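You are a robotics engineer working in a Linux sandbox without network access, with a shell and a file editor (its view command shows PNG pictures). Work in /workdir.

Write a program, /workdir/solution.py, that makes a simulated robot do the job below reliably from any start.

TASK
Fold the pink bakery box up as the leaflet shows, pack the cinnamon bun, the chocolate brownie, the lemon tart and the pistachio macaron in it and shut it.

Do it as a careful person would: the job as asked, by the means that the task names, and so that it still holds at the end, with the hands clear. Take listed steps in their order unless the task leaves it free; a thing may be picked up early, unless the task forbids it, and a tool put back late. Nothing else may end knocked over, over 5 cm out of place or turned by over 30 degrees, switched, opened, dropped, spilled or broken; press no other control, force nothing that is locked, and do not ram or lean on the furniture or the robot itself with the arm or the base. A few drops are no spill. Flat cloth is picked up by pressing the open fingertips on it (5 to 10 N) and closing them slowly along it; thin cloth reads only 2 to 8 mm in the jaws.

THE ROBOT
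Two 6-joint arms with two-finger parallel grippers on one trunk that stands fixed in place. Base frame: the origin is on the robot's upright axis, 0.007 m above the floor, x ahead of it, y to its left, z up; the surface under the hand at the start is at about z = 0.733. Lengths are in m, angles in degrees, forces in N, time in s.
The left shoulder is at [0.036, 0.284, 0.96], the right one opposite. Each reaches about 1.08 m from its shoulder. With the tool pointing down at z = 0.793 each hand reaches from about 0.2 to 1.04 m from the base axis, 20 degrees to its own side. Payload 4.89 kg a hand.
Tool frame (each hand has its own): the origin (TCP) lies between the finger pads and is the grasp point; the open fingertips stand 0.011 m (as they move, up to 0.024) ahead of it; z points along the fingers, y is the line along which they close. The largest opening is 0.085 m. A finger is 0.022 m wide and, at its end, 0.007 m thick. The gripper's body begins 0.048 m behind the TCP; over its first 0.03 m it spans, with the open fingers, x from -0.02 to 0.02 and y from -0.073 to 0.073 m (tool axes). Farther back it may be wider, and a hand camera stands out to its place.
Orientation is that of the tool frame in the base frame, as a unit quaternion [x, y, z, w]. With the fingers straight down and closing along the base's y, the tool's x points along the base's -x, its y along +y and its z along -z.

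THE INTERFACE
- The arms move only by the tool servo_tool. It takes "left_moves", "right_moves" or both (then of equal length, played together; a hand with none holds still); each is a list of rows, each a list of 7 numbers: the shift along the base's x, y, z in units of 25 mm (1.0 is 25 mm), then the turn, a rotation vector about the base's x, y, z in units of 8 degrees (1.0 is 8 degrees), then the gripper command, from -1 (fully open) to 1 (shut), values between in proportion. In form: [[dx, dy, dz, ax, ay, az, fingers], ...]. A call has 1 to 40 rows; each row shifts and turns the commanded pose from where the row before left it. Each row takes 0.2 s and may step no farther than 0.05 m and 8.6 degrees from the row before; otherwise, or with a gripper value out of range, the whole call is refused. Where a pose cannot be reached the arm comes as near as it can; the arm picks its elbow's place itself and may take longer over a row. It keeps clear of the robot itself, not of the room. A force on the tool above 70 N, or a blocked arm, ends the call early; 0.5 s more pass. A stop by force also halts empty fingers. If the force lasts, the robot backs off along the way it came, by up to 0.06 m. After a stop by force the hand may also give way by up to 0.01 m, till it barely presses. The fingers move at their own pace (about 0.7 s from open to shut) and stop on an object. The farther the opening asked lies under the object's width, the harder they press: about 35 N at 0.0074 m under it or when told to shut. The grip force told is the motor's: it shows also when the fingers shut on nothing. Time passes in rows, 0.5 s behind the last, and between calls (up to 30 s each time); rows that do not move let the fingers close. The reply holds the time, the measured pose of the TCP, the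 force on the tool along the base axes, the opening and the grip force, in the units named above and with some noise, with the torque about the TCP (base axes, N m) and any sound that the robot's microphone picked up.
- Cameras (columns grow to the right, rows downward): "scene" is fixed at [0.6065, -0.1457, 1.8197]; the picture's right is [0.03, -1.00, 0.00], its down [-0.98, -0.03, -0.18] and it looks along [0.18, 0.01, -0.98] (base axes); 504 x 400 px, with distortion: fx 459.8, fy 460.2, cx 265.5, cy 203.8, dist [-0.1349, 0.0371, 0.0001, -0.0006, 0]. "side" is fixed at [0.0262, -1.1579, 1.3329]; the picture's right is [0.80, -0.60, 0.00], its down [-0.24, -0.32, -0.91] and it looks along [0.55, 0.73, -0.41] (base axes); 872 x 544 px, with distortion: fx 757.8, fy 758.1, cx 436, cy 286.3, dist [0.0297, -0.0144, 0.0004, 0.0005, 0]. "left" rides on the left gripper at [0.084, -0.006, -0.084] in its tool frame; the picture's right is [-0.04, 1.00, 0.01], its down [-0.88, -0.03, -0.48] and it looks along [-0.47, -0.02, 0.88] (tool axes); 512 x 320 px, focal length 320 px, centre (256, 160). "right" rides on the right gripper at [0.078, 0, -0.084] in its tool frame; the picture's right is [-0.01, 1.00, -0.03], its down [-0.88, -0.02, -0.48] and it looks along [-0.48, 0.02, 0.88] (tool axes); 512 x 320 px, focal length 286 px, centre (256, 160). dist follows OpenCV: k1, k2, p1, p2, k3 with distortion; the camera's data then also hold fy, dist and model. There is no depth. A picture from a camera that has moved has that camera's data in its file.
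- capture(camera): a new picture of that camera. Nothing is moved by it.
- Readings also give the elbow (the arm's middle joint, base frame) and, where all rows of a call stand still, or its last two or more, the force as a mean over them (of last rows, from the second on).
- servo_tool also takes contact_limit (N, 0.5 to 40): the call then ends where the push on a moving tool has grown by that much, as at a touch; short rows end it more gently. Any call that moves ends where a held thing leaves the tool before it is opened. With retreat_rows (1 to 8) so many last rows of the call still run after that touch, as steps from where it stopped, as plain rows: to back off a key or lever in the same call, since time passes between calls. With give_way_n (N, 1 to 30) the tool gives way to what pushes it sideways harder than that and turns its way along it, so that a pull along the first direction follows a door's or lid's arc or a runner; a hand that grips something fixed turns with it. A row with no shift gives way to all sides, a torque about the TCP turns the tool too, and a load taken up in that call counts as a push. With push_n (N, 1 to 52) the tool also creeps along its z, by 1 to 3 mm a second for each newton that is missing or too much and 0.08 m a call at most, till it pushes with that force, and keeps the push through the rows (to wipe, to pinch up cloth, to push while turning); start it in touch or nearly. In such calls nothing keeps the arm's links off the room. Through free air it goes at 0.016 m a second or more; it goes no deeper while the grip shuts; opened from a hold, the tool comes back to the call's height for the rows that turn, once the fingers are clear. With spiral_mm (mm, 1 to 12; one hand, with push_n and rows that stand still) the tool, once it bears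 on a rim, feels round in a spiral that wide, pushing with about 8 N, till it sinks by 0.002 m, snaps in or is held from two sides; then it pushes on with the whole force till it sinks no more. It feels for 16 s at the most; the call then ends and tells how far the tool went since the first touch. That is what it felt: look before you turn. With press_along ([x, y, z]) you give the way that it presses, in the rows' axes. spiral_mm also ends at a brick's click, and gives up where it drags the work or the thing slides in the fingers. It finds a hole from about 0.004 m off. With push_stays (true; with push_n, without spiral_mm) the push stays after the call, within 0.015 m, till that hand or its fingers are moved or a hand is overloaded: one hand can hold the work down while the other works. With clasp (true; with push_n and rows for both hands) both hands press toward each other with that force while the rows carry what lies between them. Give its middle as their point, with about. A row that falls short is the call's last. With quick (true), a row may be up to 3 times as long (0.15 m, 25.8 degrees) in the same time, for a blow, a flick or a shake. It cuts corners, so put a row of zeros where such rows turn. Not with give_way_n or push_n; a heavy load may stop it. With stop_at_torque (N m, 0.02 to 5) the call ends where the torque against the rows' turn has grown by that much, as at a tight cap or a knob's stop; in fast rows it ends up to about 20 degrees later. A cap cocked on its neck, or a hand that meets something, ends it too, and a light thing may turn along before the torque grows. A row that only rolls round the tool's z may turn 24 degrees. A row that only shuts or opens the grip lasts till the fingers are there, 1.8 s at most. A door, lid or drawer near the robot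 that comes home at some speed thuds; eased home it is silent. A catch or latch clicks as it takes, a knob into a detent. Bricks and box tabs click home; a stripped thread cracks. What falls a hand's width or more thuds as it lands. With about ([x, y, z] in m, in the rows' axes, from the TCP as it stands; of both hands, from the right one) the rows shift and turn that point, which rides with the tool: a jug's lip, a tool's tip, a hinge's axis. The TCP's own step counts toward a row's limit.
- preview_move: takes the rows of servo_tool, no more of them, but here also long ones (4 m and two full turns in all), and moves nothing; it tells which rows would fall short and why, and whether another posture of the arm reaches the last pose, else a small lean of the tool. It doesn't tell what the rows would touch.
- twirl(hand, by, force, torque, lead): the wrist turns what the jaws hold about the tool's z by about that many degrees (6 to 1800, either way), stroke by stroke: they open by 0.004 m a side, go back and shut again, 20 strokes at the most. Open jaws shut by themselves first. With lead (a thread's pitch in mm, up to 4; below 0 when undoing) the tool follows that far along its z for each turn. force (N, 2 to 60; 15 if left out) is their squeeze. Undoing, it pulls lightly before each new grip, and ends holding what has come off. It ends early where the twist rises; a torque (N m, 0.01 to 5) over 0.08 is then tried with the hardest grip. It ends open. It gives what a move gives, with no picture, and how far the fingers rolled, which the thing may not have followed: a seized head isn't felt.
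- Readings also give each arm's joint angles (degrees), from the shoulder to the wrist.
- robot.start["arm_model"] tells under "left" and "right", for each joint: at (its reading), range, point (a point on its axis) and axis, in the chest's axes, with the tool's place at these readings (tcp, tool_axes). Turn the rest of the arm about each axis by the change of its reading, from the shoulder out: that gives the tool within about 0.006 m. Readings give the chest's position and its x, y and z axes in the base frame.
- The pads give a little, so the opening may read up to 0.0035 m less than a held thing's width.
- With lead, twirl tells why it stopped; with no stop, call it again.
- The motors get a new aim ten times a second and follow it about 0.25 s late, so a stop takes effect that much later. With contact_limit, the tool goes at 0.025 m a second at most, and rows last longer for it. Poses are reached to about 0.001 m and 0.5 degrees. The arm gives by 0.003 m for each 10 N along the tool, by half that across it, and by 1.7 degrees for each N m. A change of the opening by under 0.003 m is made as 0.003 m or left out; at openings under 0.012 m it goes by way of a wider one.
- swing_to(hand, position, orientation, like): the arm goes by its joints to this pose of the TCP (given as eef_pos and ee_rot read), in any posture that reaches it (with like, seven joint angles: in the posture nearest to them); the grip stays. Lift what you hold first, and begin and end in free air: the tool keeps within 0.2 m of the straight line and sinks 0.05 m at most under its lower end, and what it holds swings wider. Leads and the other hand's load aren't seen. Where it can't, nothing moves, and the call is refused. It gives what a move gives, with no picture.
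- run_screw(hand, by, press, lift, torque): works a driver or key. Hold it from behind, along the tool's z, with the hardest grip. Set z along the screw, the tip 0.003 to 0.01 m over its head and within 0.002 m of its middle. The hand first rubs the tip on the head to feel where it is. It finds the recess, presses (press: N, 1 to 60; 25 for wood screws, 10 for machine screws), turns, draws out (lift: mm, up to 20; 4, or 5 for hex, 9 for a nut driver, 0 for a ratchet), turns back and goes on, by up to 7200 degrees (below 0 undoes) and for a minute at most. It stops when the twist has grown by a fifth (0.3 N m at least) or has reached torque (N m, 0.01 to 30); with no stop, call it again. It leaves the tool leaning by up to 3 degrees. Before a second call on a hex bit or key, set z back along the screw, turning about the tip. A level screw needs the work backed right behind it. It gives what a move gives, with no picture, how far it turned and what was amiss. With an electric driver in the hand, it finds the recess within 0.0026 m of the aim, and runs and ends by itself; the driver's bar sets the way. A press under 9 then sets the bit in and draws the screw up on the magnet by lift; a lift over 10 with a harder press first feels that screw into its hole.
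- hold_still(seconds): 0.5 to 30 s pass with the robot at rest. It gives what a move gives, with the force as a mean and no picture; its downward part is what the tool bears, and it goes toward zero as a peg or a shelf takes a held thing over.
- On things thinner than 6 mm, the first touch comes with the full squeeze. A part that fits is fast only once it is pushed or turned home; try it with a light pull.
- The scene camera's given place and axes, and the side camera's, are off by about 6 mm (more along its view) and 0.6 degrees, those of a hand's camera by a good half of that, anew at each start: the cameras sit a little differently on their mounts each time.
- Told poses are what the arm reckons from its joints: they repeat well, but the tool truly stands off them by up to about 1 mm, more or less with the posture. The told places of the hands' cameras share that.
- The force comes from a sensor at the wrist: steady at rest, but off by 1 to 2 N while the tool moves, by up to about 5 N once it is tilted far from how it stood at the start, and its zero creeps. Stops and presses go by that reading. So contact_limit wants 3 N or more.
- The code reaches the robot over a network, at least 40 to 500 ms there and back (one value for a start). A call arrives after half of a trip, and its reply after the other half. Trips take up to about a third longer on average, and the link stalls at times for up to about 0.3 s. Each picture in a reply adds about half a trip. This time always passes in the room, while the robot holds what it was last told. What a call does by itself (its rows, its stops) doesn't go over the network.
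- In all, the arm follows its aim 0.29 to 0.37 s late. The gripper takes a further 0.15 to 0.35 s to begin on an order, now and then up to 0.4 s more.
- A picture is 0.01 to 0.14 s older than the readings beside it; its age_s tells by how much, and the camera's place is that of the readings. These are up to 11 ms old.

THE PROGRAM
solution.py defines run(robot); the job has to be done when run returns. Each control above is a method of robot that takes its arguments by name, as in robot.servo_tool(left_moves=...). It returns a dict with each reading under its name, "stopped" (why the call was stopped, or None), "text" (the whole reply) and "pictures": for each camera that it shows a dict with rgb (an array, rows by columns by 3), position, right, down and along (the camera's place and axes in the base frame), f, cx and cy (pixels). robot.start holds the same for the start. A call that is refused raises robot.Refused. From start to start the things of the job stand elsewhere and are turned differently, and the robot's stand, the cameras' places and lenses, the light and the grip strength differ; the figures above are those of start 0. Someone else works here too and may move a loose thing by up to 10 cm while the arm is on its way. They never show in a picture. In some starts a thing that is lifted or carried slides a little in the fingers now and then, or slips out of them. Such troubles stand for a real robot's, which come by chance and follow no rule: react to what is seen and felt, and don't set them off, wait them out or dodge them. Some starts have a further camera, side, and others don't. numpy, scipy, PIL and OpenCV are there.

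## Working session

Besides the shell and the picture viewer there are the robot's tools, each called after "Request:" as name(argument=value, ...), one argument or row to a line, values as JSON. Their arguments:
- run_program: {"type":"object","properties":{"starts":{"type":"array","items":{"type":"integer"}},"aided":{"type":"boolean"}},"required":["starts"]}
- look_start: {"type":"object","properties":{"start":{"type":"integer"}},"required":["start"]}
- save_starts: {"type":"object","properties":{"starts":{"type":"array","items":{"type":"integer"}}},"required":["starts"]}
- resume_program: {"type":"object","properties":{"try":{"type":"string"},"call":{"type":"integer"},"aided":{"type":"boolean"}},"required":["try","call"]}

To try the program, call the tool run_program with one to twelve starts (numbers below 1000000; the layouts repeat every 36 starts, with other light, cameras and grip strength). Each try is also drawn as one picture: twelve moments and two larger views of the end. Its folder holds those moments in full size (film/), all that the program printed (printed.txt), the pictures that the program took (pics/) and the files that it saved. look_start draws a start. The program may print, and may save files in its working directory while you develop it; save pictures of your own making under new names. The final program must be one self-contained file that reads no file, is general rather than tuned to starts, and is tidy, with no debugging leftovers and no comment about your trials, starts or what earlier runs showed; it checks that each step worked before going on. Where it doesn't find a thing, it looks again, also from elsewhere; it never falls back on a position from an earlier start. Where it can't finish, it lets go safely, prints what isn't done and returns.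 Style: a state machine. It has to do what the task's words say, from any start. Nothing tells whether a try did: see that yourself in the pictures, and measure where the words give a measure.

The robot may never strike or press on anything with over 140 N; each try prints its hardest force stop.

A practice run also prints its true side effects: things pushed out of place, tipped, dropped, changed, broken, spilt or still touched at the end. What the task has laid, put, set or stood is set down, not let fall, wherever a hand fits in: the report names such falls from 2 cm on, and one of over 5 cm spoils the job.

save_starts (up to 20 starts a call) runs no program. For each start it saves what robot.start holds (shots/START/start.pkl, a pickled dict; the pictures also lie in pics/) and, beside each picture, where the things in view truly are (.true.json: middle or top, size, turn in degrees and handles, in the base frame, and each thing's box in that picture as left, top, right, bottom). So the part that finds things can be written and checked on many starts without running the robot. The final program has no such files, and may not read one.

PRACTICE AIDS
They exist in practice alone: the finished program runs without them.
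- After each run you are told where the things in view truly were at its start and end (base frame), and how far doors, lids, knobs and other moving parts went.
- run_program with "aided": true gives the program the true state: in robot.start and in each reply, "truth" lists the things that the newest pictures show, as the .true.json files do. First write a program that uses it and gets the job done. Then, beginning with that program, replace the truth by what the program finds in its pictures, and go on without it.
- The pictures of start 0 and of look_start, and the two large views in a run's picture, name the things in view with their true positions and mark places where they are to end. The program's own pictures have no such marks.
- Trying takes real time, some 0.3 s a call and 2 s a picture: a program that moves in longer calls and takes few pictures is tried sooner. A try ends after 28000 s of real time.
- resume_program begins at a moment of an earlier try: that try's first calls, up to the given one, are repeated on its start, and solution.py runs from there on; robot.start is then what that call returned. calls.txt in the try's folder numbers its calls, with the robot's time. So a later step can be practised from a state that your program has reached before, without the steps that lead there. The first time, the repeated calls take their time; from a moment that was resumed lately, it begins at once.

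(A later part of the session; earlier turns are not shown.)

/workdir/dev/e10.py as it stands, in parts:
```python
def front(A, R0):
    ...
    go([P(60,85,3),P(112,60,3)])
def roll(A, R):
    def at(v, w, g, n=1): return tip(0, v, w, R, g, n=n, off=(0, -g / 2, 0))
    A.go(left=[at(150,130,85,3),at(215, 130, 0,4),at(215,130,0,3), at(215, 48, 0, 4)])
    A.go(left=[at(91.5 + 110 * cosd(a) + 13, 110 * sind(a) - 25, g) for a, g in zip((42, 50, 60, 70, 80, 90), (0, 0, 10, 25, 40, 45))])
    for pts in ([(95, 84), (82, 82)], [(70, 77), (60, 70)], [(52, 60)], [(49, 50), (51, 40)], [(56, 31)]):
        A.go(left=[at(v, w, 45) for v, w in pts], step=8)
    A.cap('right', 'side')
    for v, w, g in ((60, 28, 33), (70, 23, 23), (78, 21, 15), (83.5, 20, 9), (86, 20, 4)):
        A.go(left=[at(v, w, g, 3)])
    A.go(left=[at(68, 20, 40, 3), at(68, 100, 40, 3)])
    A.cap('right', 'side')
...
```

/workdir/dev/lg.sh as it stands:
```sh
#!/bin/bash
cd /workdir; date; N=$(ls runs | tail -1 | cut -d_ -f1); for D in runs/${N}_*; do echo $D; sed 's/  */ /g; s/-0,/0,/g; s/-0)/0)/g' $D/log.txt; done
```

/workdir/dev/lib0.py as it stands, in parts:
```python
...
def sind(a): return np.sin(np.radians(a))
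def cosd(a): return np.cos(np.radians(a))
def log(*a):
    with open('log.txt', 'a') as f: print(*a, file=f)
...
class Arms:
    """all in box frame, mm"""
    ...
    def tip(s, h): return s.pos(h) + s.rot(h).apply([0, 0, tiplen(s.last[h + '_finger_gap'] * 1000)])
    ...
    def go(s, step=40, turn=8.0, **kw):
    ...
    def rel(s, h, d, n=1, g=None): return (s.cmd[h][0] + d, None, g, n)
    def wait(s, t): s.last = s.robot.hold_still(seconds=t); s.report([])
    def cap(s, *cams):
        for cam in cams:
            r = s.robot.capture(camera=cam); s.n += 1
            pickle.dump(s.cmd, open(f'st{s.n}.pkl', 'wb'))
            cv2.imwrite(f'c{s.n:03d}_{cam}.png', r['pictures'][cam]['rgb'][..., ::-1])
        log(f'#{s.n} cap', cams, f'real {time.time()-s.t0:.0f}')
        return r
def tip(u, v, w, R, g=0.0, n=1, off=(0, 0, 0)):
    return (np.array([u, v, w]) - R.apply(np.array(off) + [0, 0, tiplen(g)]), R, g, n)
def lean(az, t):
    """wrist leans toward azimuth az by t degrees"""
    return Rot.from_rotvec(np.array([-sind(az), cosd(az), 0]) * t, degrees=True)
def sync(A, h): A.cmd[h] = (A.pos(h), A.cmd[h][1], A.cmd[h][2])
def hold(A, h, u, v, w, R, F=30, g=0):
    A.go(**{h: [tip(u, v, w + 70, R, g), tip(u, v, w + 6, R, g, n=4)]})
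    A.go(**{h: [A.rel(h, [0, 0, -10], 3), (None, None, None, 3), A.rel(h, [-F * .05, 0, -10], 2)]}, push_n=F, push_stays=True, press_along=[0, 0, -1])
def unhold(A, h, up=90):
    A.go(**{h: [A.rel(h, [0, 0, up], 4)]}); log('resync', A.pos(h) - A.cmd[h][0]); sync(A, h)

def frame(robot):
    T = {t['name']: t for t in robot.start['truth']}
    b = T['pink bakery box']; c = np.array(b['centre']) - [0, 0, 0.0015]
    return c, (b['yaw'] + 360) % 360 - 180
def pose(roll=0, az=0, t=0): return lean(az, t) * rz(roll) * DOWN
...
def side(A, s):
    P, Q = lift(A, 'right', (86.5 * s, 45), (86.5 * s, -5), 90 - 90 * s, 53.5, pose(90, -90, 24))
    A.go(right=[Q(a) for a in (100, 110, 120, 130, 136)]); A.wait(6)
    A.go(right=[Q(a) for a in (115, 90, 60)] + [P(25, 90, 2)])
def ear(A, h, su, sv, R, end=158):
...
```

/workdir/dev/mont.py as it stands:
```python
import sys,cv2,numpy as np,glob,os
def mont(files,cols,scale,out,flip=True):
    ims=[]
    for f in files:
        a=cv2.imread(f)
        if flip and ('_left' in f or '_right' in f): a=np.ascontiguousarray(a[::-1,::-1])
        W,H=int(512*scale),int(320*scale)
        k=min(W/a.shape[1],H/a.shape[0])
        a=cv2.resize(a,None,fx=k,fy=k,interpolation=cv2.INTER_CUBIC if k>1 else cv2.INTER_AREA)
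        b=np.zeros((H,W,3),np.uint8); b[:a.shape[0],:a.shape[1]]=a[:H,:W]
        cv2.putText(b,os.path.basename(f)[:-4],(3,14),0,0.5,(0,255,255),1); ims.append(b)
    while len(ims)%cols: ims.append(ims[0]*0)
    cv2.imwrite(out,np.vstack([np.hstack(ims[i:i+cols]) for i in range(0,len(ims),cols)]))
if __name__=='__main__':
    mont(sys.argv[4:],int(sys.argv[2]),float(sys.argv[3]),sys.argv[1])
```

View /workdir/v/a.png

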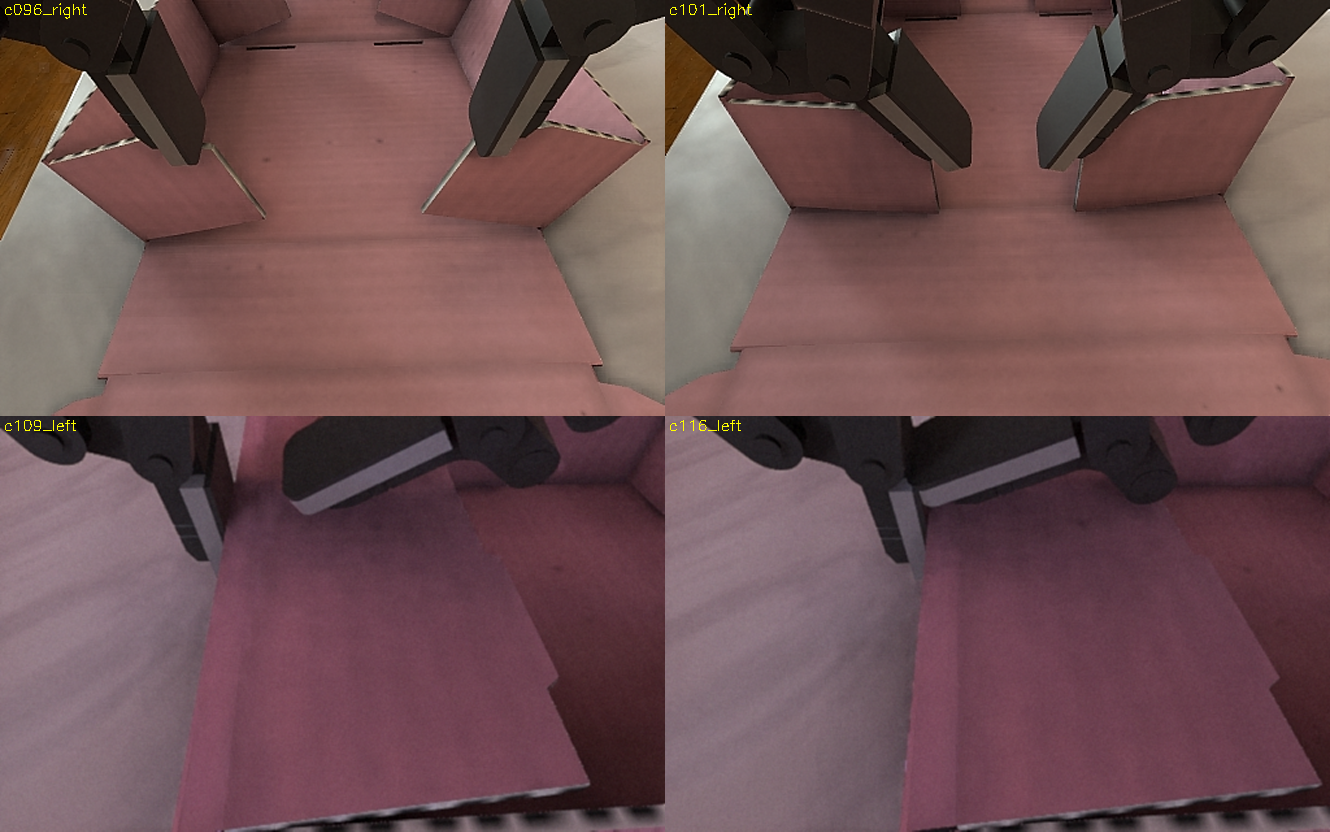

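```bash
cd /workdir/dev; python3 - <<'E'
s=open('lib0.py').read()
s=s.replace("(100, 110, 120, 130, 136)]); A.wait(6)","(100, 110, 120, 130, 139)]); A.wait(30)")
s=s[:s.index("def roll(A, R):")]
f=open('e10.py').read(); s+=f[:f.index("def roll")]
s+='''def square(A, h, su, v, R):
    A.go(**{h: [tip(su * 125, v, 90, R), tip(su * 125, v, 42, R, n=3)]})
    A.go(**{h: [tip(su * 90, v, 42, R)]}, step=3, contact_limit=5); sync(A, h)
    A.go(**{h: [tip(su * 120, v, 42, R, n=6), tip(su * 120, v, 95, R, n=2)]})
'''
open('lib0.py','w').write(s)
E
cat > e13.py <<'E'
def roll(A, R):
    at=lambda v,w,n=1: tip(0,v,w,R,0,n=n)
    A.go(left=[tip(0,165,130,R,85,n=3),at(222,130,4),at(222,130,3),at(222,48,4)])
    A.go(left=[at(91.5+110*cosd(a)+15,110*sind(a)-u) for a,u in zip((40,50,60,70,80,90),(22,20,18,16,14,11))])
    for pts in ([(94,96),(82,90),(72,83)],[(60,70),(52,57)],[(50,44)],[(54,33)],[(58,28)]):
        A.go(left=[at(v,w) for v,w in pts], step=8)
    A.cap('left'); A.wait(8)
    A.go(left=[at(50,44),at(52,60),at(70,90),at(90,125)],step=12)
    B=lambda v,w,g=85,n=1: tip(0,v,w,R,g,n=n,off=(0,g/2,0))
    A.go(left=[B(145,115,85,4),B(145,115,85,2),B(145,30,85,4)])
    A.go(left=[B(93+53*cosd(a),53*sind(a)-9) for a in (45,55,65,75,85,90)]); A.cap('left')
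    A.go(left=[B(93,44,52,5)])
    A.go(left=[B(93,32,52,3)])
    A.go(left=[B(93,20,48,3)]); A.cap('left')
    A.go(left=[B(93,14,36,3)])
    A.go(left=[B(93,14,20,3)])
    A.go(left=[B(91,14,6,3),B(91,14,6,3)])
    A.go(left=[B(108,14,40,3),B(108,14,40,2)])
    A.go(left=[B(108,100,40,3)]); A.cap('left')
def run(robot):
    A = Arms(robot, *frame(robot))
    bad=lambda k,v: not A.dry and A.ang[k]<v
    A.go(right=[tip(-80,-60,200,pose(90,-90,24),85)], left=[tip(-15,150,200,pose(-90,135,17),0)])
    hold(A,'left',3,72,5,pose(-90,135,17),40)
    side(A,-1)
    if bad('RS',60): return
    side(A,1)
    if bad('LS',60): return
    ear(A,'right',1,-1,pose(90))
    if bad('LBE',50): return
    ear(A,'right',-1,-1,pose(90))
    unhold(A,'left',110); hold(A,'left',-60,185,5,pose(0,135,17),30)
    ear(A,'right',1,1,pose(90))
    square(A,'right',1,0,pose(90))
    hold(A,'right',0,-48,5,pose(90,-90,18),35)
    unhold(A,'left',110)
    RL=pose(0,180,12)
    ear(A,'left',-1,1,pose(0,135,17))
    square(A,'left',-1,70,pose(0,135,17))
    front(A,RL)
    if bad('FW',20): return
    roll(A,RL)
E
cat lib0.py e13.py > ../solution.py
```

```text
(no output)
```

Request:
run_program(
  starts=[0],
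  aided=true,
)

```text
start 0: the program ran to its end; ended at 293 s after 117 calls; force stops 0; side effects: bakebox is still touched; bakebox roll is still touched; bakebox inner is still touched; picture: runs/022_start0/film.png
truly, at the start (base frame, m): pink bakery box middle [0.749, -0.244, 0.734], turned 167.0 degrees; cinnamon bun middle [0.841, 0.051, 0.758], turned -176.0 degrees; pink bakery box inside top [0.748, -0.246, 0.736], turned 167.0 degrees; chocolate brownie middle [0.775, 0.102, 0.756], turned -14.0 degrees; lemon tart middle [0.697, 0.066, 0.755], turned -113.0 degrees; pistachio macaron middle [0.918, 0.107, 0.757], turned 52.0 degrees; pink bakery box right side middle [0.638, -0.219, 0.734], turned to 0.0 degrees (shut 90.0, open 0.0); pink bakery box right back ear middle [0.613, -0.334, 0.734], turned to 0.0 degrees (shut 90.0, open 0.0); pink bakery box back wall middle [0.723, -0.359, 0.734], turned to -0.0 degrees (shut 90.0, open 0.0); pink bakery box right front ear middle [0.664, -0.105, 0.734], turned to -0.0 degrees (shut 90.0, open 0.0); pink bakery box right lid wing middle [0.597, -0.451, 0.734], turned to 0.0 degrees (shut 90.0, open 0.0); pink bakery box lid middle [0.698, -0.47, 0.734], turned to 0.0 degrees (shut 90.0, open 0.0); pink bakery box front wall middle [0.775, -0.129, 0.734], turned to -0.0 degrees (shut 90.0, open 0.0); pink bakery box left side middle [0.859, -0.269, 0.734], turned to 0.0 degrees (shut 90.0, open 0.0); pink bakery box left back ear middle [0.833, -0.384, 0.734], turned to 0.0 degrees (shut 90.0, open 0.0); pink bakery box wall top middle [0.781, -0.1, 0.734], turned to -0.0 degrees (shut 90.0, open 0.0)
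truly, at the end (base frame, m): pink bakery box middle [0.748, -0.247, 0.766], turned 168.0 degrees; cinnamon bun middle [0.841, 0.051, 0.758], turned -176.0 degrees; pink bakery box inside top [0.747, -0.249, 0.767], turned 168.0 degrees; chocolate brownie middle [0.775, 0.102, 0.756], turned -14.0 degrees; lemon tart middle [0.697, 0.066, 0.755], turned -113.0 degrees; pistachio macaron middle [0.918, 0.107, 0.757], turned 52.0 degrees; pink bakery box inner wall middle [0.766, -0.163, 0.854], turned to 92.4 degrees (shut 90.0, open 0.0); pink bakery box front wall middle [0.769, -0.15, 0.822], turned to 41.2 degrees (shut 90.0, open 0.0); pink bakery box wall top middle [0.772, -0.138, 0.849], turned to 21.9 degrees (shut 90.0, open 0.0); pink bakery box right front ear middle [0.704, -0.157, 0.828], turned to 77.6 degrees (shut 90.0, open 0.0); pink bakery box left front ear middle [0.825, -0.184, 0.828], turned to 77.9 degrees (shut 90.0, open 0.0); pink bakery box back wall middle [0.724, -0.356, 0.734], turned to 20.6 degrees (shut 90.0, open 0.0); pink bakery box left back ear middle [0.787, -0.353, 0.763], turned to 84.9 degrees (shut 90.0, open 0.0); pink bakery box right back ear middle [0.668, -0.326, 0.763], turned to 86.2 degrees (shut 90.0, open 0.0); pink bakery box left side middle [0.834, -0.275, 0.791], turned to 81.8 degrees (shut 90.0, open 0.0); pink bakery box right side middle [0.658, -0.236, 0.791], turned to 81.9 degrees (shut 90.0, open 0.0)
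truly, parts that move: pink bakery box right side turns from 90 (shut) to 0 (open) degrees: 0 at the start, 0 to 134.9 on the way, 81.9 at the end; pink bakery box right back ear turns from 90 (shut) to 0 (open) degrees: 0 at the start, -1.3 to 158.3 on the way, 86.2 at the end; pink bakery box back wall turns from 90 (shut) to 0 (open) degrees: -0 at the start, -0.1 to 20.6 on the way, 20.6 at the end; pink bakery box right front ear turns from 90 (shut) to 0 (open) degrees: -0 at the start, -1.3 to 158.3 on the way, 77.6 at the end; pink bakery box right lid wing turns from 90 (shut) to 0 (open) degrees: 0 at the start, 0 to 0 on the way, 0 at the end; pink bakery box lid turns from 90 (shut) to 0 (open) degrees: 0 at the start, 0 to 0 on the way, -0 at the end; pink bakery box front wall turns from 90 (shut) to 0 (open) degrees: -0 at the start, -0.1 to 93.1 on the way, 41.2 at the end; pink bakery box left side turns from 90 (shut) to 0 (open) degrees: 0 at the start, 0 to 134.9 on the way, 81.8 at the end
```

```bash
/workdir/dev/lg.sh
```

```text
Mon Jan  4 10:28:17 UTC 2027
runs/022_start0
#1 3s L(-15,150,200) F(0,-1,0) g0/28 R(-80,-60,200) F(1,0,0) g85/0 [0,0,2 0 0] 
#2 6s L(3,72,11) F(1,-1,1) g0/28 
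#3 8s L(3,72,5) F(-5,1,40) g0/24 
#4 11s R(-81,45,17) F(1,0,-1) g85/0 
#5 13s R(-82,46,11) F(1,0,0) g85/1 STOP 
#6 14s R(-106,44,15) F(2,1,0) g85/0 
#7 16s R(-101,44,8) F(0,1,3) g85/0 
#8 18s R(-97,45,8) F(0,0,0) g85/1 STOP 
#9 19s R(-97,45,7) F(-8,-3,4) g86/0 
#10 20s R(-97,45,7) F(-11,-2,3) g86/0 
 edge 52.9 48.6 5.0
#11 22s R(-93,45,24) F(-10,-3,-2) g86/1 RS19
#12 23s R(-106,45,23) F(2,0,0) g85/0 RS3
#13 25s R(-101,45,7) F(-1,0,3) g85/0 
#14 27s R(-97,45,8) F(0,0,2) g85/1 STOP 
#15 28s R(-97,45,7) F(-8,-1,4) g86/1 
#16 29s R(-97,45,7) F(-8,-1,4) g86/1 
#17 31s R(-96,45,7) F(-11,-2,5) g86/0 
 edge 52.8 47.6 5.0
#18 33s R(-83,45,41) F(-8,-1,2) g86/0 RS44
#19 34s R(-106,45,38) F(2,0,-1) g85/0 RS17
#20 38s R(-45,-5,49) F(-3,0,2) g85/1 RS90
#21 40s R(-15,-5,38) F(-3,1,2) g85/1 [1,0,2 0 0] RS135
#22 71s [1,-1,2 0 0] RBE-1 RFE-1
#23 73s R(-69,-5,92) F(1,0,-1) g85/0 RS80
#24 75s R(82,45,16) F(1,0,0) g85/0 
#25 77s R(83,45,11) F(1,0,0) g85/0 STOP 
#26 78s R(105,45,15) F(1,1,0) g85/0 
#27 80s R(101,45,7) F(3,1,2) g85/0 
#28 82s R(98,45,8) F(2,0,0) g85/0 STOP 
#29 83s R(98,45,8) F(10,0,0) g85/1 
#30 84s R(97,44,8) F(13,-1,-1) g86/0 
 edge 53.8 49.4 5.2
#31 86s R(94,44,26) F(12,0,-2) g86/0 LS20
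#32 87s R(105,46,23) F(1,0,0) g85/0 LS4
#33 89s R(101,45,8) F(3,1,3) g85/1 
#34 90s R(98,45,7) F(2,0,0) g85/0 STOP 
#35 92s R(97,45,7) F(10,0,0) g85/1 
#36 93s R(97,45,8) F(13,1,0) g86/1 
 edge 53.5 49.2 5.2
#37 95s R(83,45,42) F(7,1,-1) g85/1 LS45
#38 96s R(105,45,38) F(1,1,0) g85/0 LS18
#39 101s R(45,-5,48) F(6,0,-1) g85/0 LS92
#40 102s R(16,-6,39) F(8,0,1) g86/1 LS135
#41 133s [0,0,2 0 0] LFE-1 LBE-1
#42 135s R(69,-5,92) F(2,0,-1) g85/0 LS80
#43 137s R(126,-119,19) F(0,0,1) g0/28 
#44 140s R(69,-128,19) F(1,-1,0) g0/28 LBE44 LS91
#45 141s R(50,-101,18) F(1,-1,0) g0/28 LBE89 LS89
#46 145s R(62,-55,18) F(-1,0,0) g0/28 LBE156 LS74
#47 147s R(57,-118,89) F(0,0,-1) g0/28 LBE85
#48 150s R(-128,-119,17) F(1,0,1) g0/29 
#49 152s R(-70,-129,18) F(-2,0,0) g0/28 RBE42 RS92
#50 153s R(-50,-102,17) F(0,-1,0) g0/28 [0,-1,2 0 0] RBE89 RS89
#51 156s R(-63,-56,17) F(1,0,0) g0/28 RBE158 RS74
#52 158s R(-58,-118,89) F(0,0,0) g0/29 RBE87
#53 160s L(1,72,92) F(1,-1,0) g0/28 [0,0,2 0 0] 
resync [ 0.4 0.5 -19.3]
#54 164s L(-61,185,11) F(0,-2,1) g0/28 
#55 166s L(-61,185,5) F(-5,1,31) g0/25 
#56 170s R(128,120,18) F(0,0,1) g0/28 
#57 172s R(70,129,18) F(1,1,0) g0/27 LFE42 LS91
#58 174s R(50,102,18) F(1,1,0) g0/28 LFE88 LS90
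#59 178s R(63,57,18) F(-1,1,0) g0/28 LFE157 LS74
#60 180s R(58,119,89) F(0,0,-1) g0/29 LFE86
#61 182s R(125,0,41) F(0,0,1) g0/28 
#62 185s R(99,0,41) F(1,0,0) g0/28 STOP [-1,0,2 0 0] LS91
#63 187s R(120,1,95) F(0,0,0) g0/29 LS81
#64 190s R(0,-48,10) F(1,1,0) g0/28 
#65 192s R(1,-48,6) F(-5,-1,35) g0/25 
#66 194s L(-62,185,100) F(0,-1,0) g0/29 
resync [ -0.8 0.2 -11. ]
#67 197s L(-127,120,18) F(0,-1,1) g0/28 
#68 198s L(-69,130,18) F(-1,0,1) g0/28 RFE42 RS81
#69 200s L(-49,102,18) F(-1,0,1) g0/28 RFE86 RS83
#70 203s L(-62,57,18) F(1,0,1) g0/28 RFE158 RS77
#71 205s L(-57,119,89) F(0,0,1) g0/28 RFE86
#72 207s L(-125,70,41) F(0,-1,1) g0/28 
#73 210s L(-97,70,41) F(-1,-1,1) g0/28 STOP [-1,-1,2 0 0] RS92
#74 212s L(-120,70,94) F(0,-1,1) g0/29 RS81
#75 215s L(1,144,16) F(0,-1,0) g85/0 
#76 217s L(1,144,9) F(0,-2,2) g85/0 STOP 
#77 218s L(0,167,14) F(0,-1,1) g85/0 
#78 220s L(-1,163,6) F(0,0,2) g85/0 
#79 222s L(-1,160,6) F(-1,0,2) g85/0 STOP [0,-1,2 0 0] 
#80 223s L(0,160,6) F(-2,6,4) g86/0 
#81 224s L(0,160,6) F(-3,9,3) g86/0 
 edge 110.7 106.9 3.3
#82 226s L(0,152,39) F(-2,8,2) g86/0 FW7 IW10 WT11
#83 228s L(0,138,65) F(-1,5,2) g86/1 FW18 IW14 WT18
#84 230s L(0,167,53) F(0,0,1) g85/0 FW2 IW-1 WT2
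#85 232s L(1,163,6) F(-1,1,4) g85/0 
#86 233s L(1,159,6) F(1,1,2) g85/1 STOP 
#87 234s L(1,159,6) F(2,6,4) g86/1 
#88 236s L(1,159,6) F(2,7,4) g86/0 
#89 237s L(1,159,6) F(1,9,4) g86/0 
 edge 110.2 105.8 3.3
#90 240s L(0,127,76) F(1,2,1) g85/0 FW29 IW12 WT18
#91 242s L(-1,106,93) F(-1,2,1) g85/0 FW46 IW10 WT16
#92 243s L(0,167,84) F(0,-1,0) g85/0 FW19 IW0 WT5
#93 247s L(0,67,97) F(1,2,1) g85/0 FW73 IW6 WT11
#94 249s L(-1,161,62) F(0,-1,0) g85/0 FW33 IW1 WT6
#95 253s L(-1,222,47) F(0,0,1) g0/27 
#96 255s L(-1,106,98) F(0,1,1) g0/27 FW82 IW5 LFE88 RFE88 WT10
#97 257s L(0,72,84) F(0,3,4) g0/26 FW93 IW13 LFE106 RFE106 WT27
#98 258s L(1,56,65) F(0,10,15) g0/26 IW39 LFE107 RFE109 WT44
#99 260s L(1,56,62) F(-6,16,32) g0/25 IW51 WT38
#100 261s L(1,56,61) F(-8,11,48) g0/25 IW57 LFE106 RFE108 WT36
 SHORT left 28
#101 262s L(1,57,60) F(-8,3,53) g0/25 IW62 RS82 WT33 LS82
 SHORT left 32
#102 cap ('left',) real 509
#103 270s FW88 IW97 LFE89 RFE89 RS86 WT51 LS86
#104 273s L(0,90,124) F(0,0,0) g0/27 FW52 IW53 LFE86 RFE86 RS81 WT26 LS81
#105 276s L(0,102,30) F(1,0,2) g85/0 FW49 IW60 WT27
#106 278s L(0,51,44) F(-1,2,1) g85/0 FW88 IW53 LFE90 RFE90 WT25
#107 cap ('left',) real 536
#108 281s L(0,67,42) F(2,2,0) g54/4 IW61 WT19
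#109 283s L(0,67,36) F(1,1,7) g54/6 IW64 WT22
#110 284s L(0,69,29) F(-2,3,14) g53/19 FW87 IW81 LFE89 RFE89 WT16
#111 cap ('left',) real 549
#112 286s L(0,74,27) F(-1,1,18) g52/31 FW83 IW93 LFE88 RFE88 WT9
#113 287s L(0,76,27) F(5,-15,14) g52/30 FW80 WT12
#114 289s L(0,78,27) F(6,-21,14) g52/31 FW78 IW92 LFE87 RFE87 WT13
#115 291s L(0,80,27) F(3,-18,16) g52/30 [0,0,2 0 0] FW76 RS82 WT14 LS82
#116 293s L(-2,84,91) F(2,-12,-17) g52/28 [0,-3,34 1 20] BW20 FW41 LFE78 RFE78 WT22
#117 cap ('left',) real 568
```

```bash
cd /workdir; python3 dev/mont.py v/a.png 2 1.3 runs/022_start0/c1*_left.png
```

```text
(no output)
```

View /workdir/v/a.png

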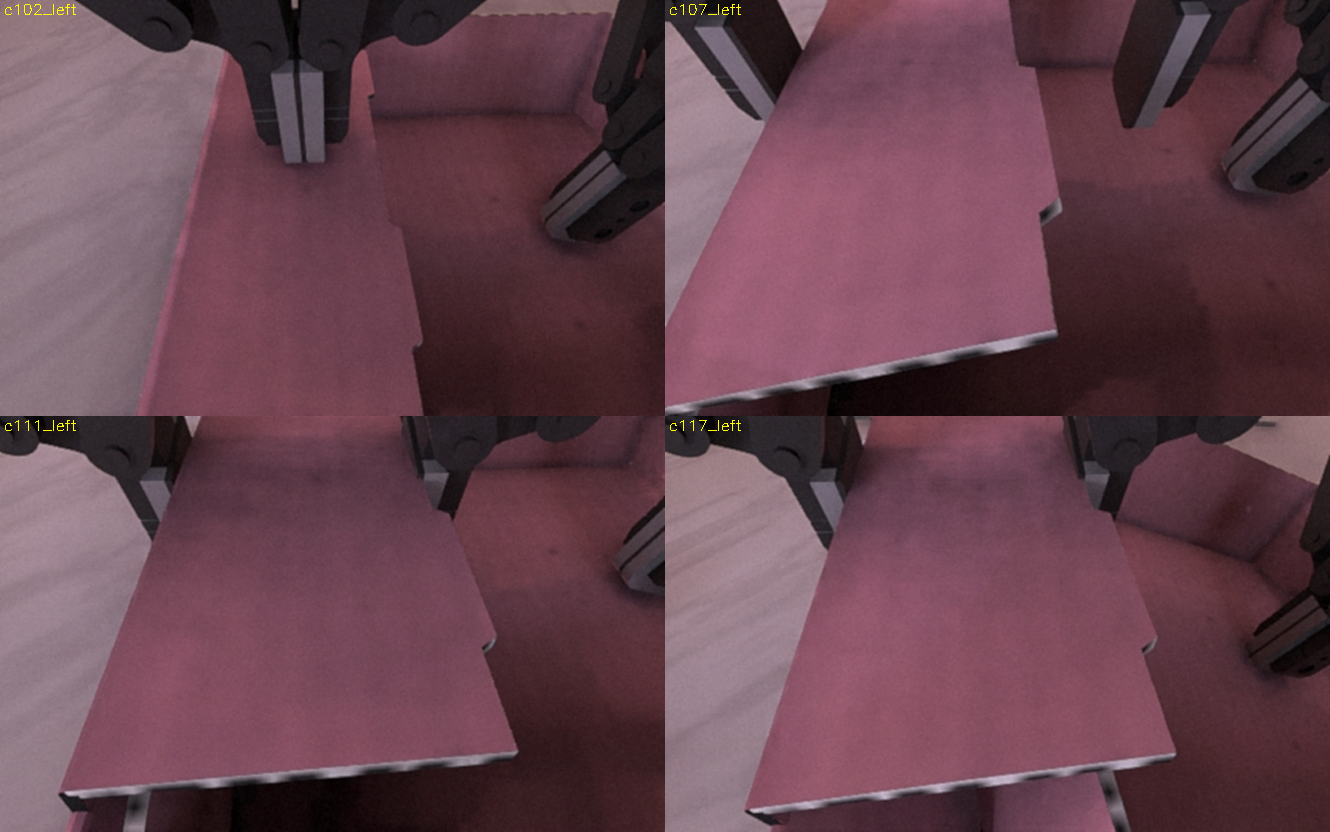

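```bash
cd /workdir/dev; cat > e14.py <<'E'
def earhold(A):
    R=pose(90,-90,10)
    at=lambda w,g,n=1: tip(-1,-92,w,R,g,n=n)
    A.go(right=[at(100,80,4),at(62,80,4)]); A.cap('right')
    A.go(right=[at(57,80,2),at(54,72,2)])
    A.go(right=[at(49,62,3)])
    A.go(right=[at(44,62,2)])
    A.go(right=[at(38,62,2)]); A.cap('right')
def roll(A, R):
    at=lambda v,w,n=1: tip(0,v,w,R,0,n=n)
    A.go(left=[tip(0,165,130,R,85,n=3),at(222,130,4),at(222,130,3),at(222,48,4)])
    A.go(left=[at(91.5+110*cosd(a)+15,110*sind(a)-u) for a,u in zip((40,50,60,70,80,90),(22,20,18,15,11,6))])
    for pts in ([(92,103),(76,99)],[(65,92),(56,83)],[(50,71),(47,58)],[(47,49),(50,41)],[(54,35),(59,30)],[(62,28)]):
        A.go(left=[at(v,w) for v,w in pts], step=8)
    A.cap('left'); A.wait(8)
    A.go(left=[at(50,41),at(48,58),at(60,85),at(90,125)],step=12)
    B=lambda v,w,g=85,n=1,t=0: tip(0,v,w,lean(90,t)*R,g,n=n,off=(0,g/2,0))
    A.go(left=[B(145,115,85,4),B(145,115,85,2),B(145,30,85,4,10)])
    A.go(left=[B(93+53*cosd(a),53*sind(a)-10,85,1,10+(a-45)*.45) for a in (45,55,65,75,85,90)])
    A.go(left=[B(93,43,53,5,30),B(93,43,53,2,30)]); A.cap('left')
    for th,bw in ((90,40),(105,34),(120,28),(135,23),(150,19),(165,17),(180,16)):
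        av,aw=84.5-39*sind(th)+1.5*cosd(th),54.6+39*cosd(th)+1.5*sind(th)
        A.go(left=[B(93,bw,np.hypot(93-av,aw-bw),3,np.degrees(np.arctan2(aw-bw,93-av))*(th<180))])
    A.go(left=[B(90.5,16,5,3),B(90.5,16,5,3)]); A.cap('left')
    A.go(left=[B(103,16,30,3),B(103,16,30,2)])
    A.go(left=[B(103,100,30,3)]); A.cap('left')
def run(robot):
    A = Arms(robot, [0.749,-0.244,0.7325], -13, resume=('022_start0',94))
    RL=pose(0,180,12)
    unhold(A,'right',110)
    earhold(A)
    if min(A.ang['LS'],A.ang['RS'])>86: roll(A,RL)
E
cat lib0.py e14.py > ../solution.py
```

```text
(no output)
```

Request:
resume_program(
  try="022_start0",
  call=94,
  aided=true,
)

```text
start 0: the program ran to its end; ended at 311 s after 35 calls; force stops 0; side effects: bakebox right back ear is still touched; bakebox left back ear is still touched; picture: runs/023_start0/film.png
truly, at the start (base frame, m): pink bakery box middle [0.749, -0.244, 0.734], turned 167.0 degrees; cinnamon bun middle [0.841, 0.051, 0.758], turned -176.0 degrees; pink bakery box inside top [0.748, -0.246, 0.736], turned 167.0 degrees; chocolate brownie middle [0.775, 0.102, 0.756], turned -14.0 degrees; lemon tart middle [0.697, 0.066, 0.755], turned -113.0 degrees; pistachio macaron middle [0.918, 0.107, 0.757], turned 52.0 degrees; pink bakery box right side middle [0.638, -0.219, 0.734], turned to 0.0 degrees (shut 90.0, open 0.0); pink bakery box right back ear middle [0.613, -0.334, 0.734], turned to 0.0 degrees (shut 90.0, open 0.0); pink bakery box back wall middle [0.723, -0.359, 0.734], turned to -0.0 degrees (shut 90.0, open 0.0); pink bakery box right front ear middle [0.664, -0.105, 0.734], turned to -0.0 degrees (shut 90.0, open 0.0); pink bakery box right lid wing middle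 [0.597, -0.451, 0.734], turned to 0.0 degrees (shut 90.0, open 0.0); pink bakery box lid middle [0.698, -0.47, 0.734], turned to 0.0 degrees (shut 90.0, open 0.0); pink bakery box front wall middle [0.775, -0.129, 0.734], turned to -0.0 degrees (shut 90.0, open 0.0); pink bakery box left side middle [0.859, -0.269, 0.734], turned to 0.0 degrees (shut 90.0, open 0.0); pink bakery box left back ear middle [0.833, -0.384, 0.734], turned to 0.0 degrees (shut 90.0, open 0.0); pink bakery box wall top middle [0.781, -0.1, 0.734], turned to -0.0 degrees (shut 90.0, open 0.0)
truly, at the end (base frame, m): pink bakery box middle [0.748, -0.244, 0.734], turned 167.0 degrees; cinnamon bun middle [0.841, 0.051, 0.758], turned -176.0 degrees; pink bakery box inside top [0.748, -0.246, 0.736], turned 167.0 degrees; chocolate brownie middle [0.775, 0.102, 0.756], turned -14.0 degrees; lemon tart middle [0.697, 0.066, 0.755], turned -113.0 degrees; pistachio macaron middle [0.918, 0.107, 0.757], turned 52.0 degrees; pink bakery box back wall middle [0.722, -0.36, 0.734], turned to 0.0 degrees (shut 90.0, open 0.0); pink bakery box left back ear middle [0.783, -0.346, 0.76], turned to 83.0 degrees (shut 90.0, open 0.0); pink bakery box right back ear middle [0.673, -0.32, 0.76], turned to 85.2 degrees (shut 90.0, open 0.0); pink bakery box inner wall middle [0.77, -0.149, 0.789], turned to 62.6 degrees (shut 90.0, open 0.0); pink bakery box wall top middle [0.776, -0.124, 0.779], turned to 50.2 degrees (shut 90.0, open 0.0); pink bakery box front wall middle [0.773, -0.139, 0.755], turned to 51.5 degrees (shut 90.0, open 0.0); pink bakery box right front ear middle [0.713, -0.145, 0.76], turned to 89.3 degrees (shut 90.0, open 0.0); pink bakery box left front ear middle [0.823, -0.171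, 0.76], turned to 89.4 degrees (shut 90.0, open 0.0); pink bakery box left side middle [0.832, -0.264, 0.761], turned to 92.0 degrees (shut 90.0, open 0.0); pink bakery box right side middle [0.665, -0.225, 0.761], turned to 91.9 degrees (shut 90.0, open 0.0)
truly, parts that move: pink bakery box right side turns from 90 (shut) to 0 (open) degrees: 0 at the start, 0 to 134.9 on the way, 91.9 at the end; pink bakery box right back ear turns from 90 (shut) to 0 (open) degrees: 0 at the start, -1.3 to 158.3 on the way, 85.2 at the end; pink bakery box back wall turns from 90 (shut) to 0 (open) degrees: -0 at the start, -0.1 to 3 on the way, 0 at the end; pink bakery box right front ear turns from 90 (shut) to 0 (open) degrees: -0 at the start, -1.3 to 158.3 on the way, 89.3 at the end; pink bakery box right lid wing turns from 90 (shut) to 0 (open) degrees: 0 at the start, 0 to 0 on the way, 0 at the end; pink bakery box lid turns from 90 (shut) to 0 (open) degrees: 0 at the start, 0 to 0 on the way, -0 at the end; pink bakery box front wall turns from 90 (shut) to 0 (open) degrees: -0 at the start, -0.1 to 90.5 on the way, 51.5 at the end; pink bakery box left side turns from 90 (shut) to 0 (open) degrees: 0 at the start, 0 to 134.9 on the way, 92 at the end
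```

```bash
/workdir/dev/lg.sh
```

```text
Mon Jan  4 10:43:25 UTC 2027
runs/023_start0
#95 252s R(-2,-48,100) F(1,0,-1) g0/28 [0,-1,2 0 0] FW33 IW1 LBE85 LFE86 LS81 RBE87 RFE86 RS81 WT6
resync [ 0.1 0.3 -10.9]
#96 254s R(-1,-92,62) F(1,1,0) g80/0 
#97 cap ('right',) real 6
#98 256s R(-1,-91,55) F(0,1,0) g72/0 
#99 258s R(0,-92,50) F(0,1,4) g61/0 LS85 RS85
#100 259s R(0,-92,46) F(1,0,4) g62/0 LS89 RS89
#101 260s R(0,-92,42) F(0,1,9) g64/2 LBE84 LFE88 LS92 RFE88 RS92
#102 cap ('right',) real 15
#103 265s L(0,222,47) F(0,0,0) g0/28 
#104 267s L(-1,106,104) F(0,1,0) g0/28 [-1,-1,6 0 3] BW3 FW80 IW4 LFE89 RFE89 WT10
#105 269s L(0,77,99) F(2,3,2) g0/28 FW90 IW11 WT18
#106 270s L(0,57,84) F(0,3,2) g0/28 [-1,-1,4 0 1] BW1 WT48
#107 272s L(0,47,60) F(-1,2,5) g0/25 [-1,-1,2 0 0] BW0 IW23 WT68
#108 273s L(-1,49,43) F(0,0,6) g0/28 IW48 WT70
#109 274s L(-1,57,32) F(-1,-3,5) g0/28 FW89 IW64 WT79
#110 275s L(0,60,30) F(1,-5,5) g0/28 FW88 WT86
#111 cap ('left',) real 47
#112 284s RBE86 WT87
#113 287s L(-1,90,125) F(0,0,0) g0/28 FW50 IW36 WT50
#114 290s L(-1,103,37) F(0,-1,1) g85/0 
#115 292s L(-1,57,65) F(1,1,2) g85/1 FW89
#116 294s L(-1,70,56) F(1,-2,1) g54/0 [-1,-5,2 0 0] FW84 LBE87 RBE89
#117 cap ('left',) real 86
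#118 296s L(-1,69,48) F(0,0,2) g50/0 IW41 WT62
#119 297s L(-1,69,41) F(0,0,3) g50/1 IW47 WT68
#120 298s L(-1,71,34) F(0,-1,4) g43/1 IW52 WT74
#121 300s L(-1,73,28) F(-2,-2,5) g38/1 FW86 IW71 WT68
#122 302s L(-1,78,21) F(-1,-3,3) g30/1 [-1,-4,2 0 0] FW88 IW82 WT72
#123 304s L(-1,83,18) F(0,-3,3) g21/1 [0,-3,2 0 0] FW89 IW90 LBE86 RBE88 WT77
#124 305s L(-1,87,17) F(-1,-4,3) g14/17 [-1,0,2 0 0] IW102 LBE83 RBE85 WT72
#125 307s L(-1,88,17) F(-2,2,3) g9/15 FW90 IW110 WT70
#126 cap ('left',) real 113
#127 310s L(-1,88,17) F(-1,-1,0) g30/0 IW109
#128 311s L(-2,88,100) F(0,0,0) g30/0 FW67 IW67 WT50
#129 cap ('left',) real 120
```

```bash
cd /workdir/dev; python3 mont.py ../v/a.png 3 1 ../runs/023_start0/c*.png; cat > e15.py <<'E'
def run(robot):
    A = Arms(robot, [0.749,-0.244,0.7325], -13, resume=('023_start0',126))
    R=pose(0,180,12)
    B=lambda v,w,g=85,n=1,t=0: tip(0,v,w,lean(90,t)*R,g,n=n,off=(0,g/2,0))
    for t in (4,8,12,16):
        g=5+38*sind(t)
        A.go(left=[tip(0,90.5,54,lean(90,-t)*R,g,n=3,off=(0,g/2,-38))])
    A.cap('left')
    A.go(left=[B(103,16,30,3),B(103,16,30,2)]); A.wait(3)
    A.go(left=[B(103,80,30,3)]); A.cap('left')
    for u in (-45,45):
        A.go(left=[tip(u,88,80,R,0,n=4),tip(u,88,62,R,0,n=4)])
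        A.go(left=[tip(u,88,35,R,0)],step=3,contact_limit=35); sync(A,'left')
        A.go(left=[tip(u,88,80,R,0,n=3)])
    A.go(left=[tip(0,150,150,R,0,n=3)],right=[A.rel('right',[0,0,100],5)]); A.cap('right','side')
E
cat lib0.py e15.py > ../solution.py
```

```text
(no output)
```

Request:
resume_program(
  try="023_start0",
  call=126,
  aided=true,
)

```text
start 0: the program ran to its end; ended at 337 s after 18 calls; force stops 0; side effects: none; picture: runs/024_start0/film.png
truly, at the start (base frame, m): pink bakery box middle [0.749, -0.244, 0.734], turned 167.0 degrees; cinnamon bun middle [0.841, 0.051, 0.758], turned -176.0 degrees; pink bakery box inside top [0.748, -0.246, 0.736], turned 167.0 degrees; chocolate brownie middle [0.775, 0.102, 0.756], turned -14.0 degrees; lemon tart middle [0.697, 0.066, 0.755], turned -113.0 degrees; pistachio macaron middle [0.918, 0.107, 0.757], turned 52.0 degrees; pink bakery box right side middle [0.638, -0.219, 0.734], turned to 0.0 degrees (shut 90.0, open 0.0); pink bakery box right back ear middle [0.613, -0.334, 0.734], turned to 0.0 degrees (shut 90.0, open 0.0); pink bakery box back wall middle [0.723, -0.359, 0.734], turned to -0.0 degrees (shut 90.0, open 0.0); pink bakery box right front ear middle [0.664, -0.105, 0.734], turned to -0.0 degrees (shut 90.0, open 0.0); pink bakery box right lid wing middle [0.597, -0.451, 0.734], turned to 0.0 degrees (shut 90.0, open 0.0); pink bakery box lid middle [0.698, -0.47, 0.734], turned to 0.0 degrees (shut 90.0, open 0.0); pink bakery box front wall middle [0.775, -0.129, 0.734], turned to -0.0 degrees (shut 90.0, open 0.0); pink bakery box left side middle [0.859, -0.269, 0.734], turned to 0.0 degrees (shut 90.0, open 0.0); pink bakery box left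 back ear middle [0.833, -0.384, 0.734], turned to 0.0 degrees (shut 90.0, open 0.0); pink bakery box wall top middle [0.781, -0.1, 0.734], turned to -0.0 degrees (shut 90.0, open 0.0)
truly, at the end (base frame, m): pink bakery box middle [0.755, -0.242, 0.734], turned 165.0 degrees; cinnamon bun middle [0.841, 0.051, 0.758], turned -176.0 degrees; pink bakery box inside top [0.754, -0.243, 0.736], turned 165.0 degrees; chocolate brownie middle [0.775, 0.102, 0.756], turned -14.0 degrees; lemon tart middle [0.697, 0.066, 0.755], turned -113.0 degrees; pistachio macaron middle [0.918, 0.107, 0.757], turned 52.0 degrees; pink bakery box inner wall middle [0.781, -0.146, 0.79], turned to 63.4 degrees (shut 90.0, open 0.0); pink bakery box wall top middle [0.788, -0.122, 0.779], turned to 48.6 degrees (shut 90.0, open 0.0); pink bakery box right back ear middle [0.67, -0.316, 0.764], turned to 79.6 degrees (shut 90.0, open 0.0); pink bakery box left back ear middle [0.789, -0.348, 0.764], turned to 80.7 degrees (shut 90.0, open 0.0); pink bakery box front wall middle [0.783, -0.137, 0.755], turned to 50.9 degrees (shut 90.0, open 0.0); pink bakery box right front ear middle [0.719, -0.139, 0.765], turned to 86.7 degrees (shut 90.0, open 0.0); pink bakery box back wall middle [0.723, -0.356, 0.734], turned to -0.0 degrees (shut 90.0, open 0.0); pink bakery box left front ear middle [0.837, -0.171, 0.764], turned to 86.4 degrees (shut 90.0, open 0.0); pink bakery box right side middle [0.668, -0.218, 0.761], turned to 81.9 degrees (shut 90.0, open 0.0); pink bakery box left side middle [0.842, -0.266, 0.761], turned to 82.1 degrees (shut 90.0, open 0.0)
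truly, parts that move: pink bakery box right side turns from 90 (shut) to 0 (open) degrees: 0 at the start, 0 to 92 on the way, 81.9 at the end; pink bakery box right back ear turns from 90 (shut) to 0 (open) degrees: 0 at the start, 0 to 88.9 on the way, 79.6 at the end; pink bakery box back wall turns from 90 (shut) to 0 (open) degrees: -0 at the start, -0 to 3.5 on the way, -0 at the end; pink bakery box right front ear turns from 90 (shut) to 0 (open) degrees: -0 at the start, -0 to 90.1 on the way, 86.7 at the end; pink bakery box right lid wing turns from 90 (shut) to 0 (open) degrees: 0 at the start, 0 to 0 on the way, 0 at the end; pink bakery box lid turns from 90 (shut) to 0 (open) degrees: 0 at the start, 0 to 0 on the way, -0 at the end; pink bakery box front wall turns from 90 (shut) to 0 (open) degrees: -0 at the start, -0 to 90.5 on the way, 50.9 at the end; pink bakery box left side turns from 90 (shut) to 0 (open) degrees: 0 at the start, 0 to 92 on the way, 82.1 at the end
```

```bash
/workdir/dev/lg.sh
```

```text
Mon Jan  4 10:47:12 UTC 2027
runs/024_start0
#127 309s L(6,89,18) F(-2,0,3) g11/12 [3,-1,2 -2 0] FW90 IW110 LBE84 LFE90 LS92 RBE85 RFE90 RS92 WT70
#128 311s L(7,90,18) F(0,2,2) g14/11 [4,0,2 -2 0] 
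#129 313s L(7,92,18) F(1,1,3) g17/11 
#130 315s L(7,93,18) F(-3,2,3) g19/10 [5,-1,2 -2 0] 
#131 cap ('left',) real 16
#132 317s L(-1,88,16) F(-1,-2,0) g31/1 [4,0,2 -2 0] FW88 IW94 RBE84 WT69
#133 320s 
#134 322s L(-1,88,80) F(0,-1,0) g30/0 [4,3,8 -2 4] BW4 FW52 IW65 LBE83 LFE88 RBE82 RFE88 WT51
#135 cap ('left',) real 27
#136 324s L(-46,88,62) F(0,0,1) g0/28 [4,3,2 -2 0] BW0 IW66 LBE81 RBE80
#137 327s L(-46,88,59) F(-2,0,5) g0/28 STOP FW53 IW76 WT45
#138 328s L(-45,88,78) F(0,-1,0) g0/28 FW52 IW65 WT46
#139 330s L(45,88,61) F(0,-1,2) g0/28 FW50 IW68 WT52
#140 333s L(45,88,59) F(-1,0,4) g0/28 STOP [5,3,2 -2 0] IW73 LFE90 RFE90 WT49
#141 334s L(45,88,79) F(-1,0,0) g0/28 IW65 LFE88
#142 336s L(0,150,148) F(-1,-1,0) g0/28 R(0,-92,141) F(1,1,0) g61/0 IW63 LFE86 LS82 RFE87 RS82
#144 cap ('right', 'side') real 53
```

View /workdir/v/a.png

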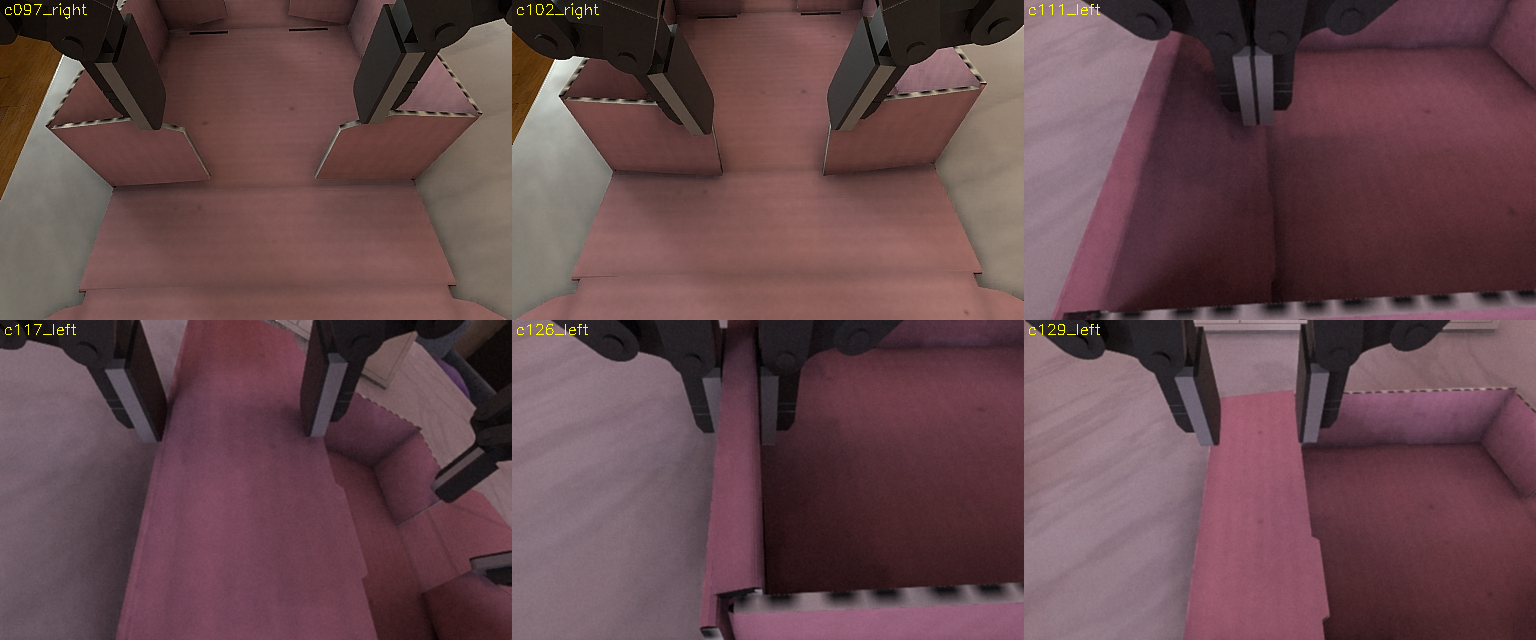

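```bash
cd /workdir/dev; cat > e15.py <<'E'
def run(robot):
    A = Arms(robot, [0.749,-0.244,0.7325], -13, resume=('023_start0',126))
    R=pose(0,180,12)
    B=lambda v,w,g=85,n=1,t=0: tip(0,v,w,lean(90,t)*R,g,n=n,off=(0,g/2,0))
    A.go(right=[A.rel('right',[0,0,70],5)])
    Q=pose(90,-90,35)
    A.go(right=[tip(40,-20,110,Q,0,n=5),tip(45,25,45,Q,0,n=5)]); A.cap('right')
    A.go(right=[tip(64,25,85,Q,0,n=3),tip(64,94.5,85,Q,0,n=3),tip(64,94.5,70,Q,0,n=3)])
    for F in (5,10,10,10):
        A.go(right=[tip(64,94.5,35,Q,0)],step=1.5,contact_limit=F); log(A.last['text'][-300:])
    A.go(right=[A.rel('right',[0,0,-5],3)]); A.cap('right')
    A.go(right=[tip(64,94.5,85,Q,0,n=3),tip(64,25,85,Q,0,n=3),tip(45,25,45,Q,0,n=5)]); A.cap('right')
    A.go(left=[B(103,16,30,3),B(103,16,30,2)]); A.wait(1)
    A.go(left=[B(103,80,30,3)]); A.cap('left')
E
cat lib0.py e15.py > ../solution.py
```

```text
(no output)
```

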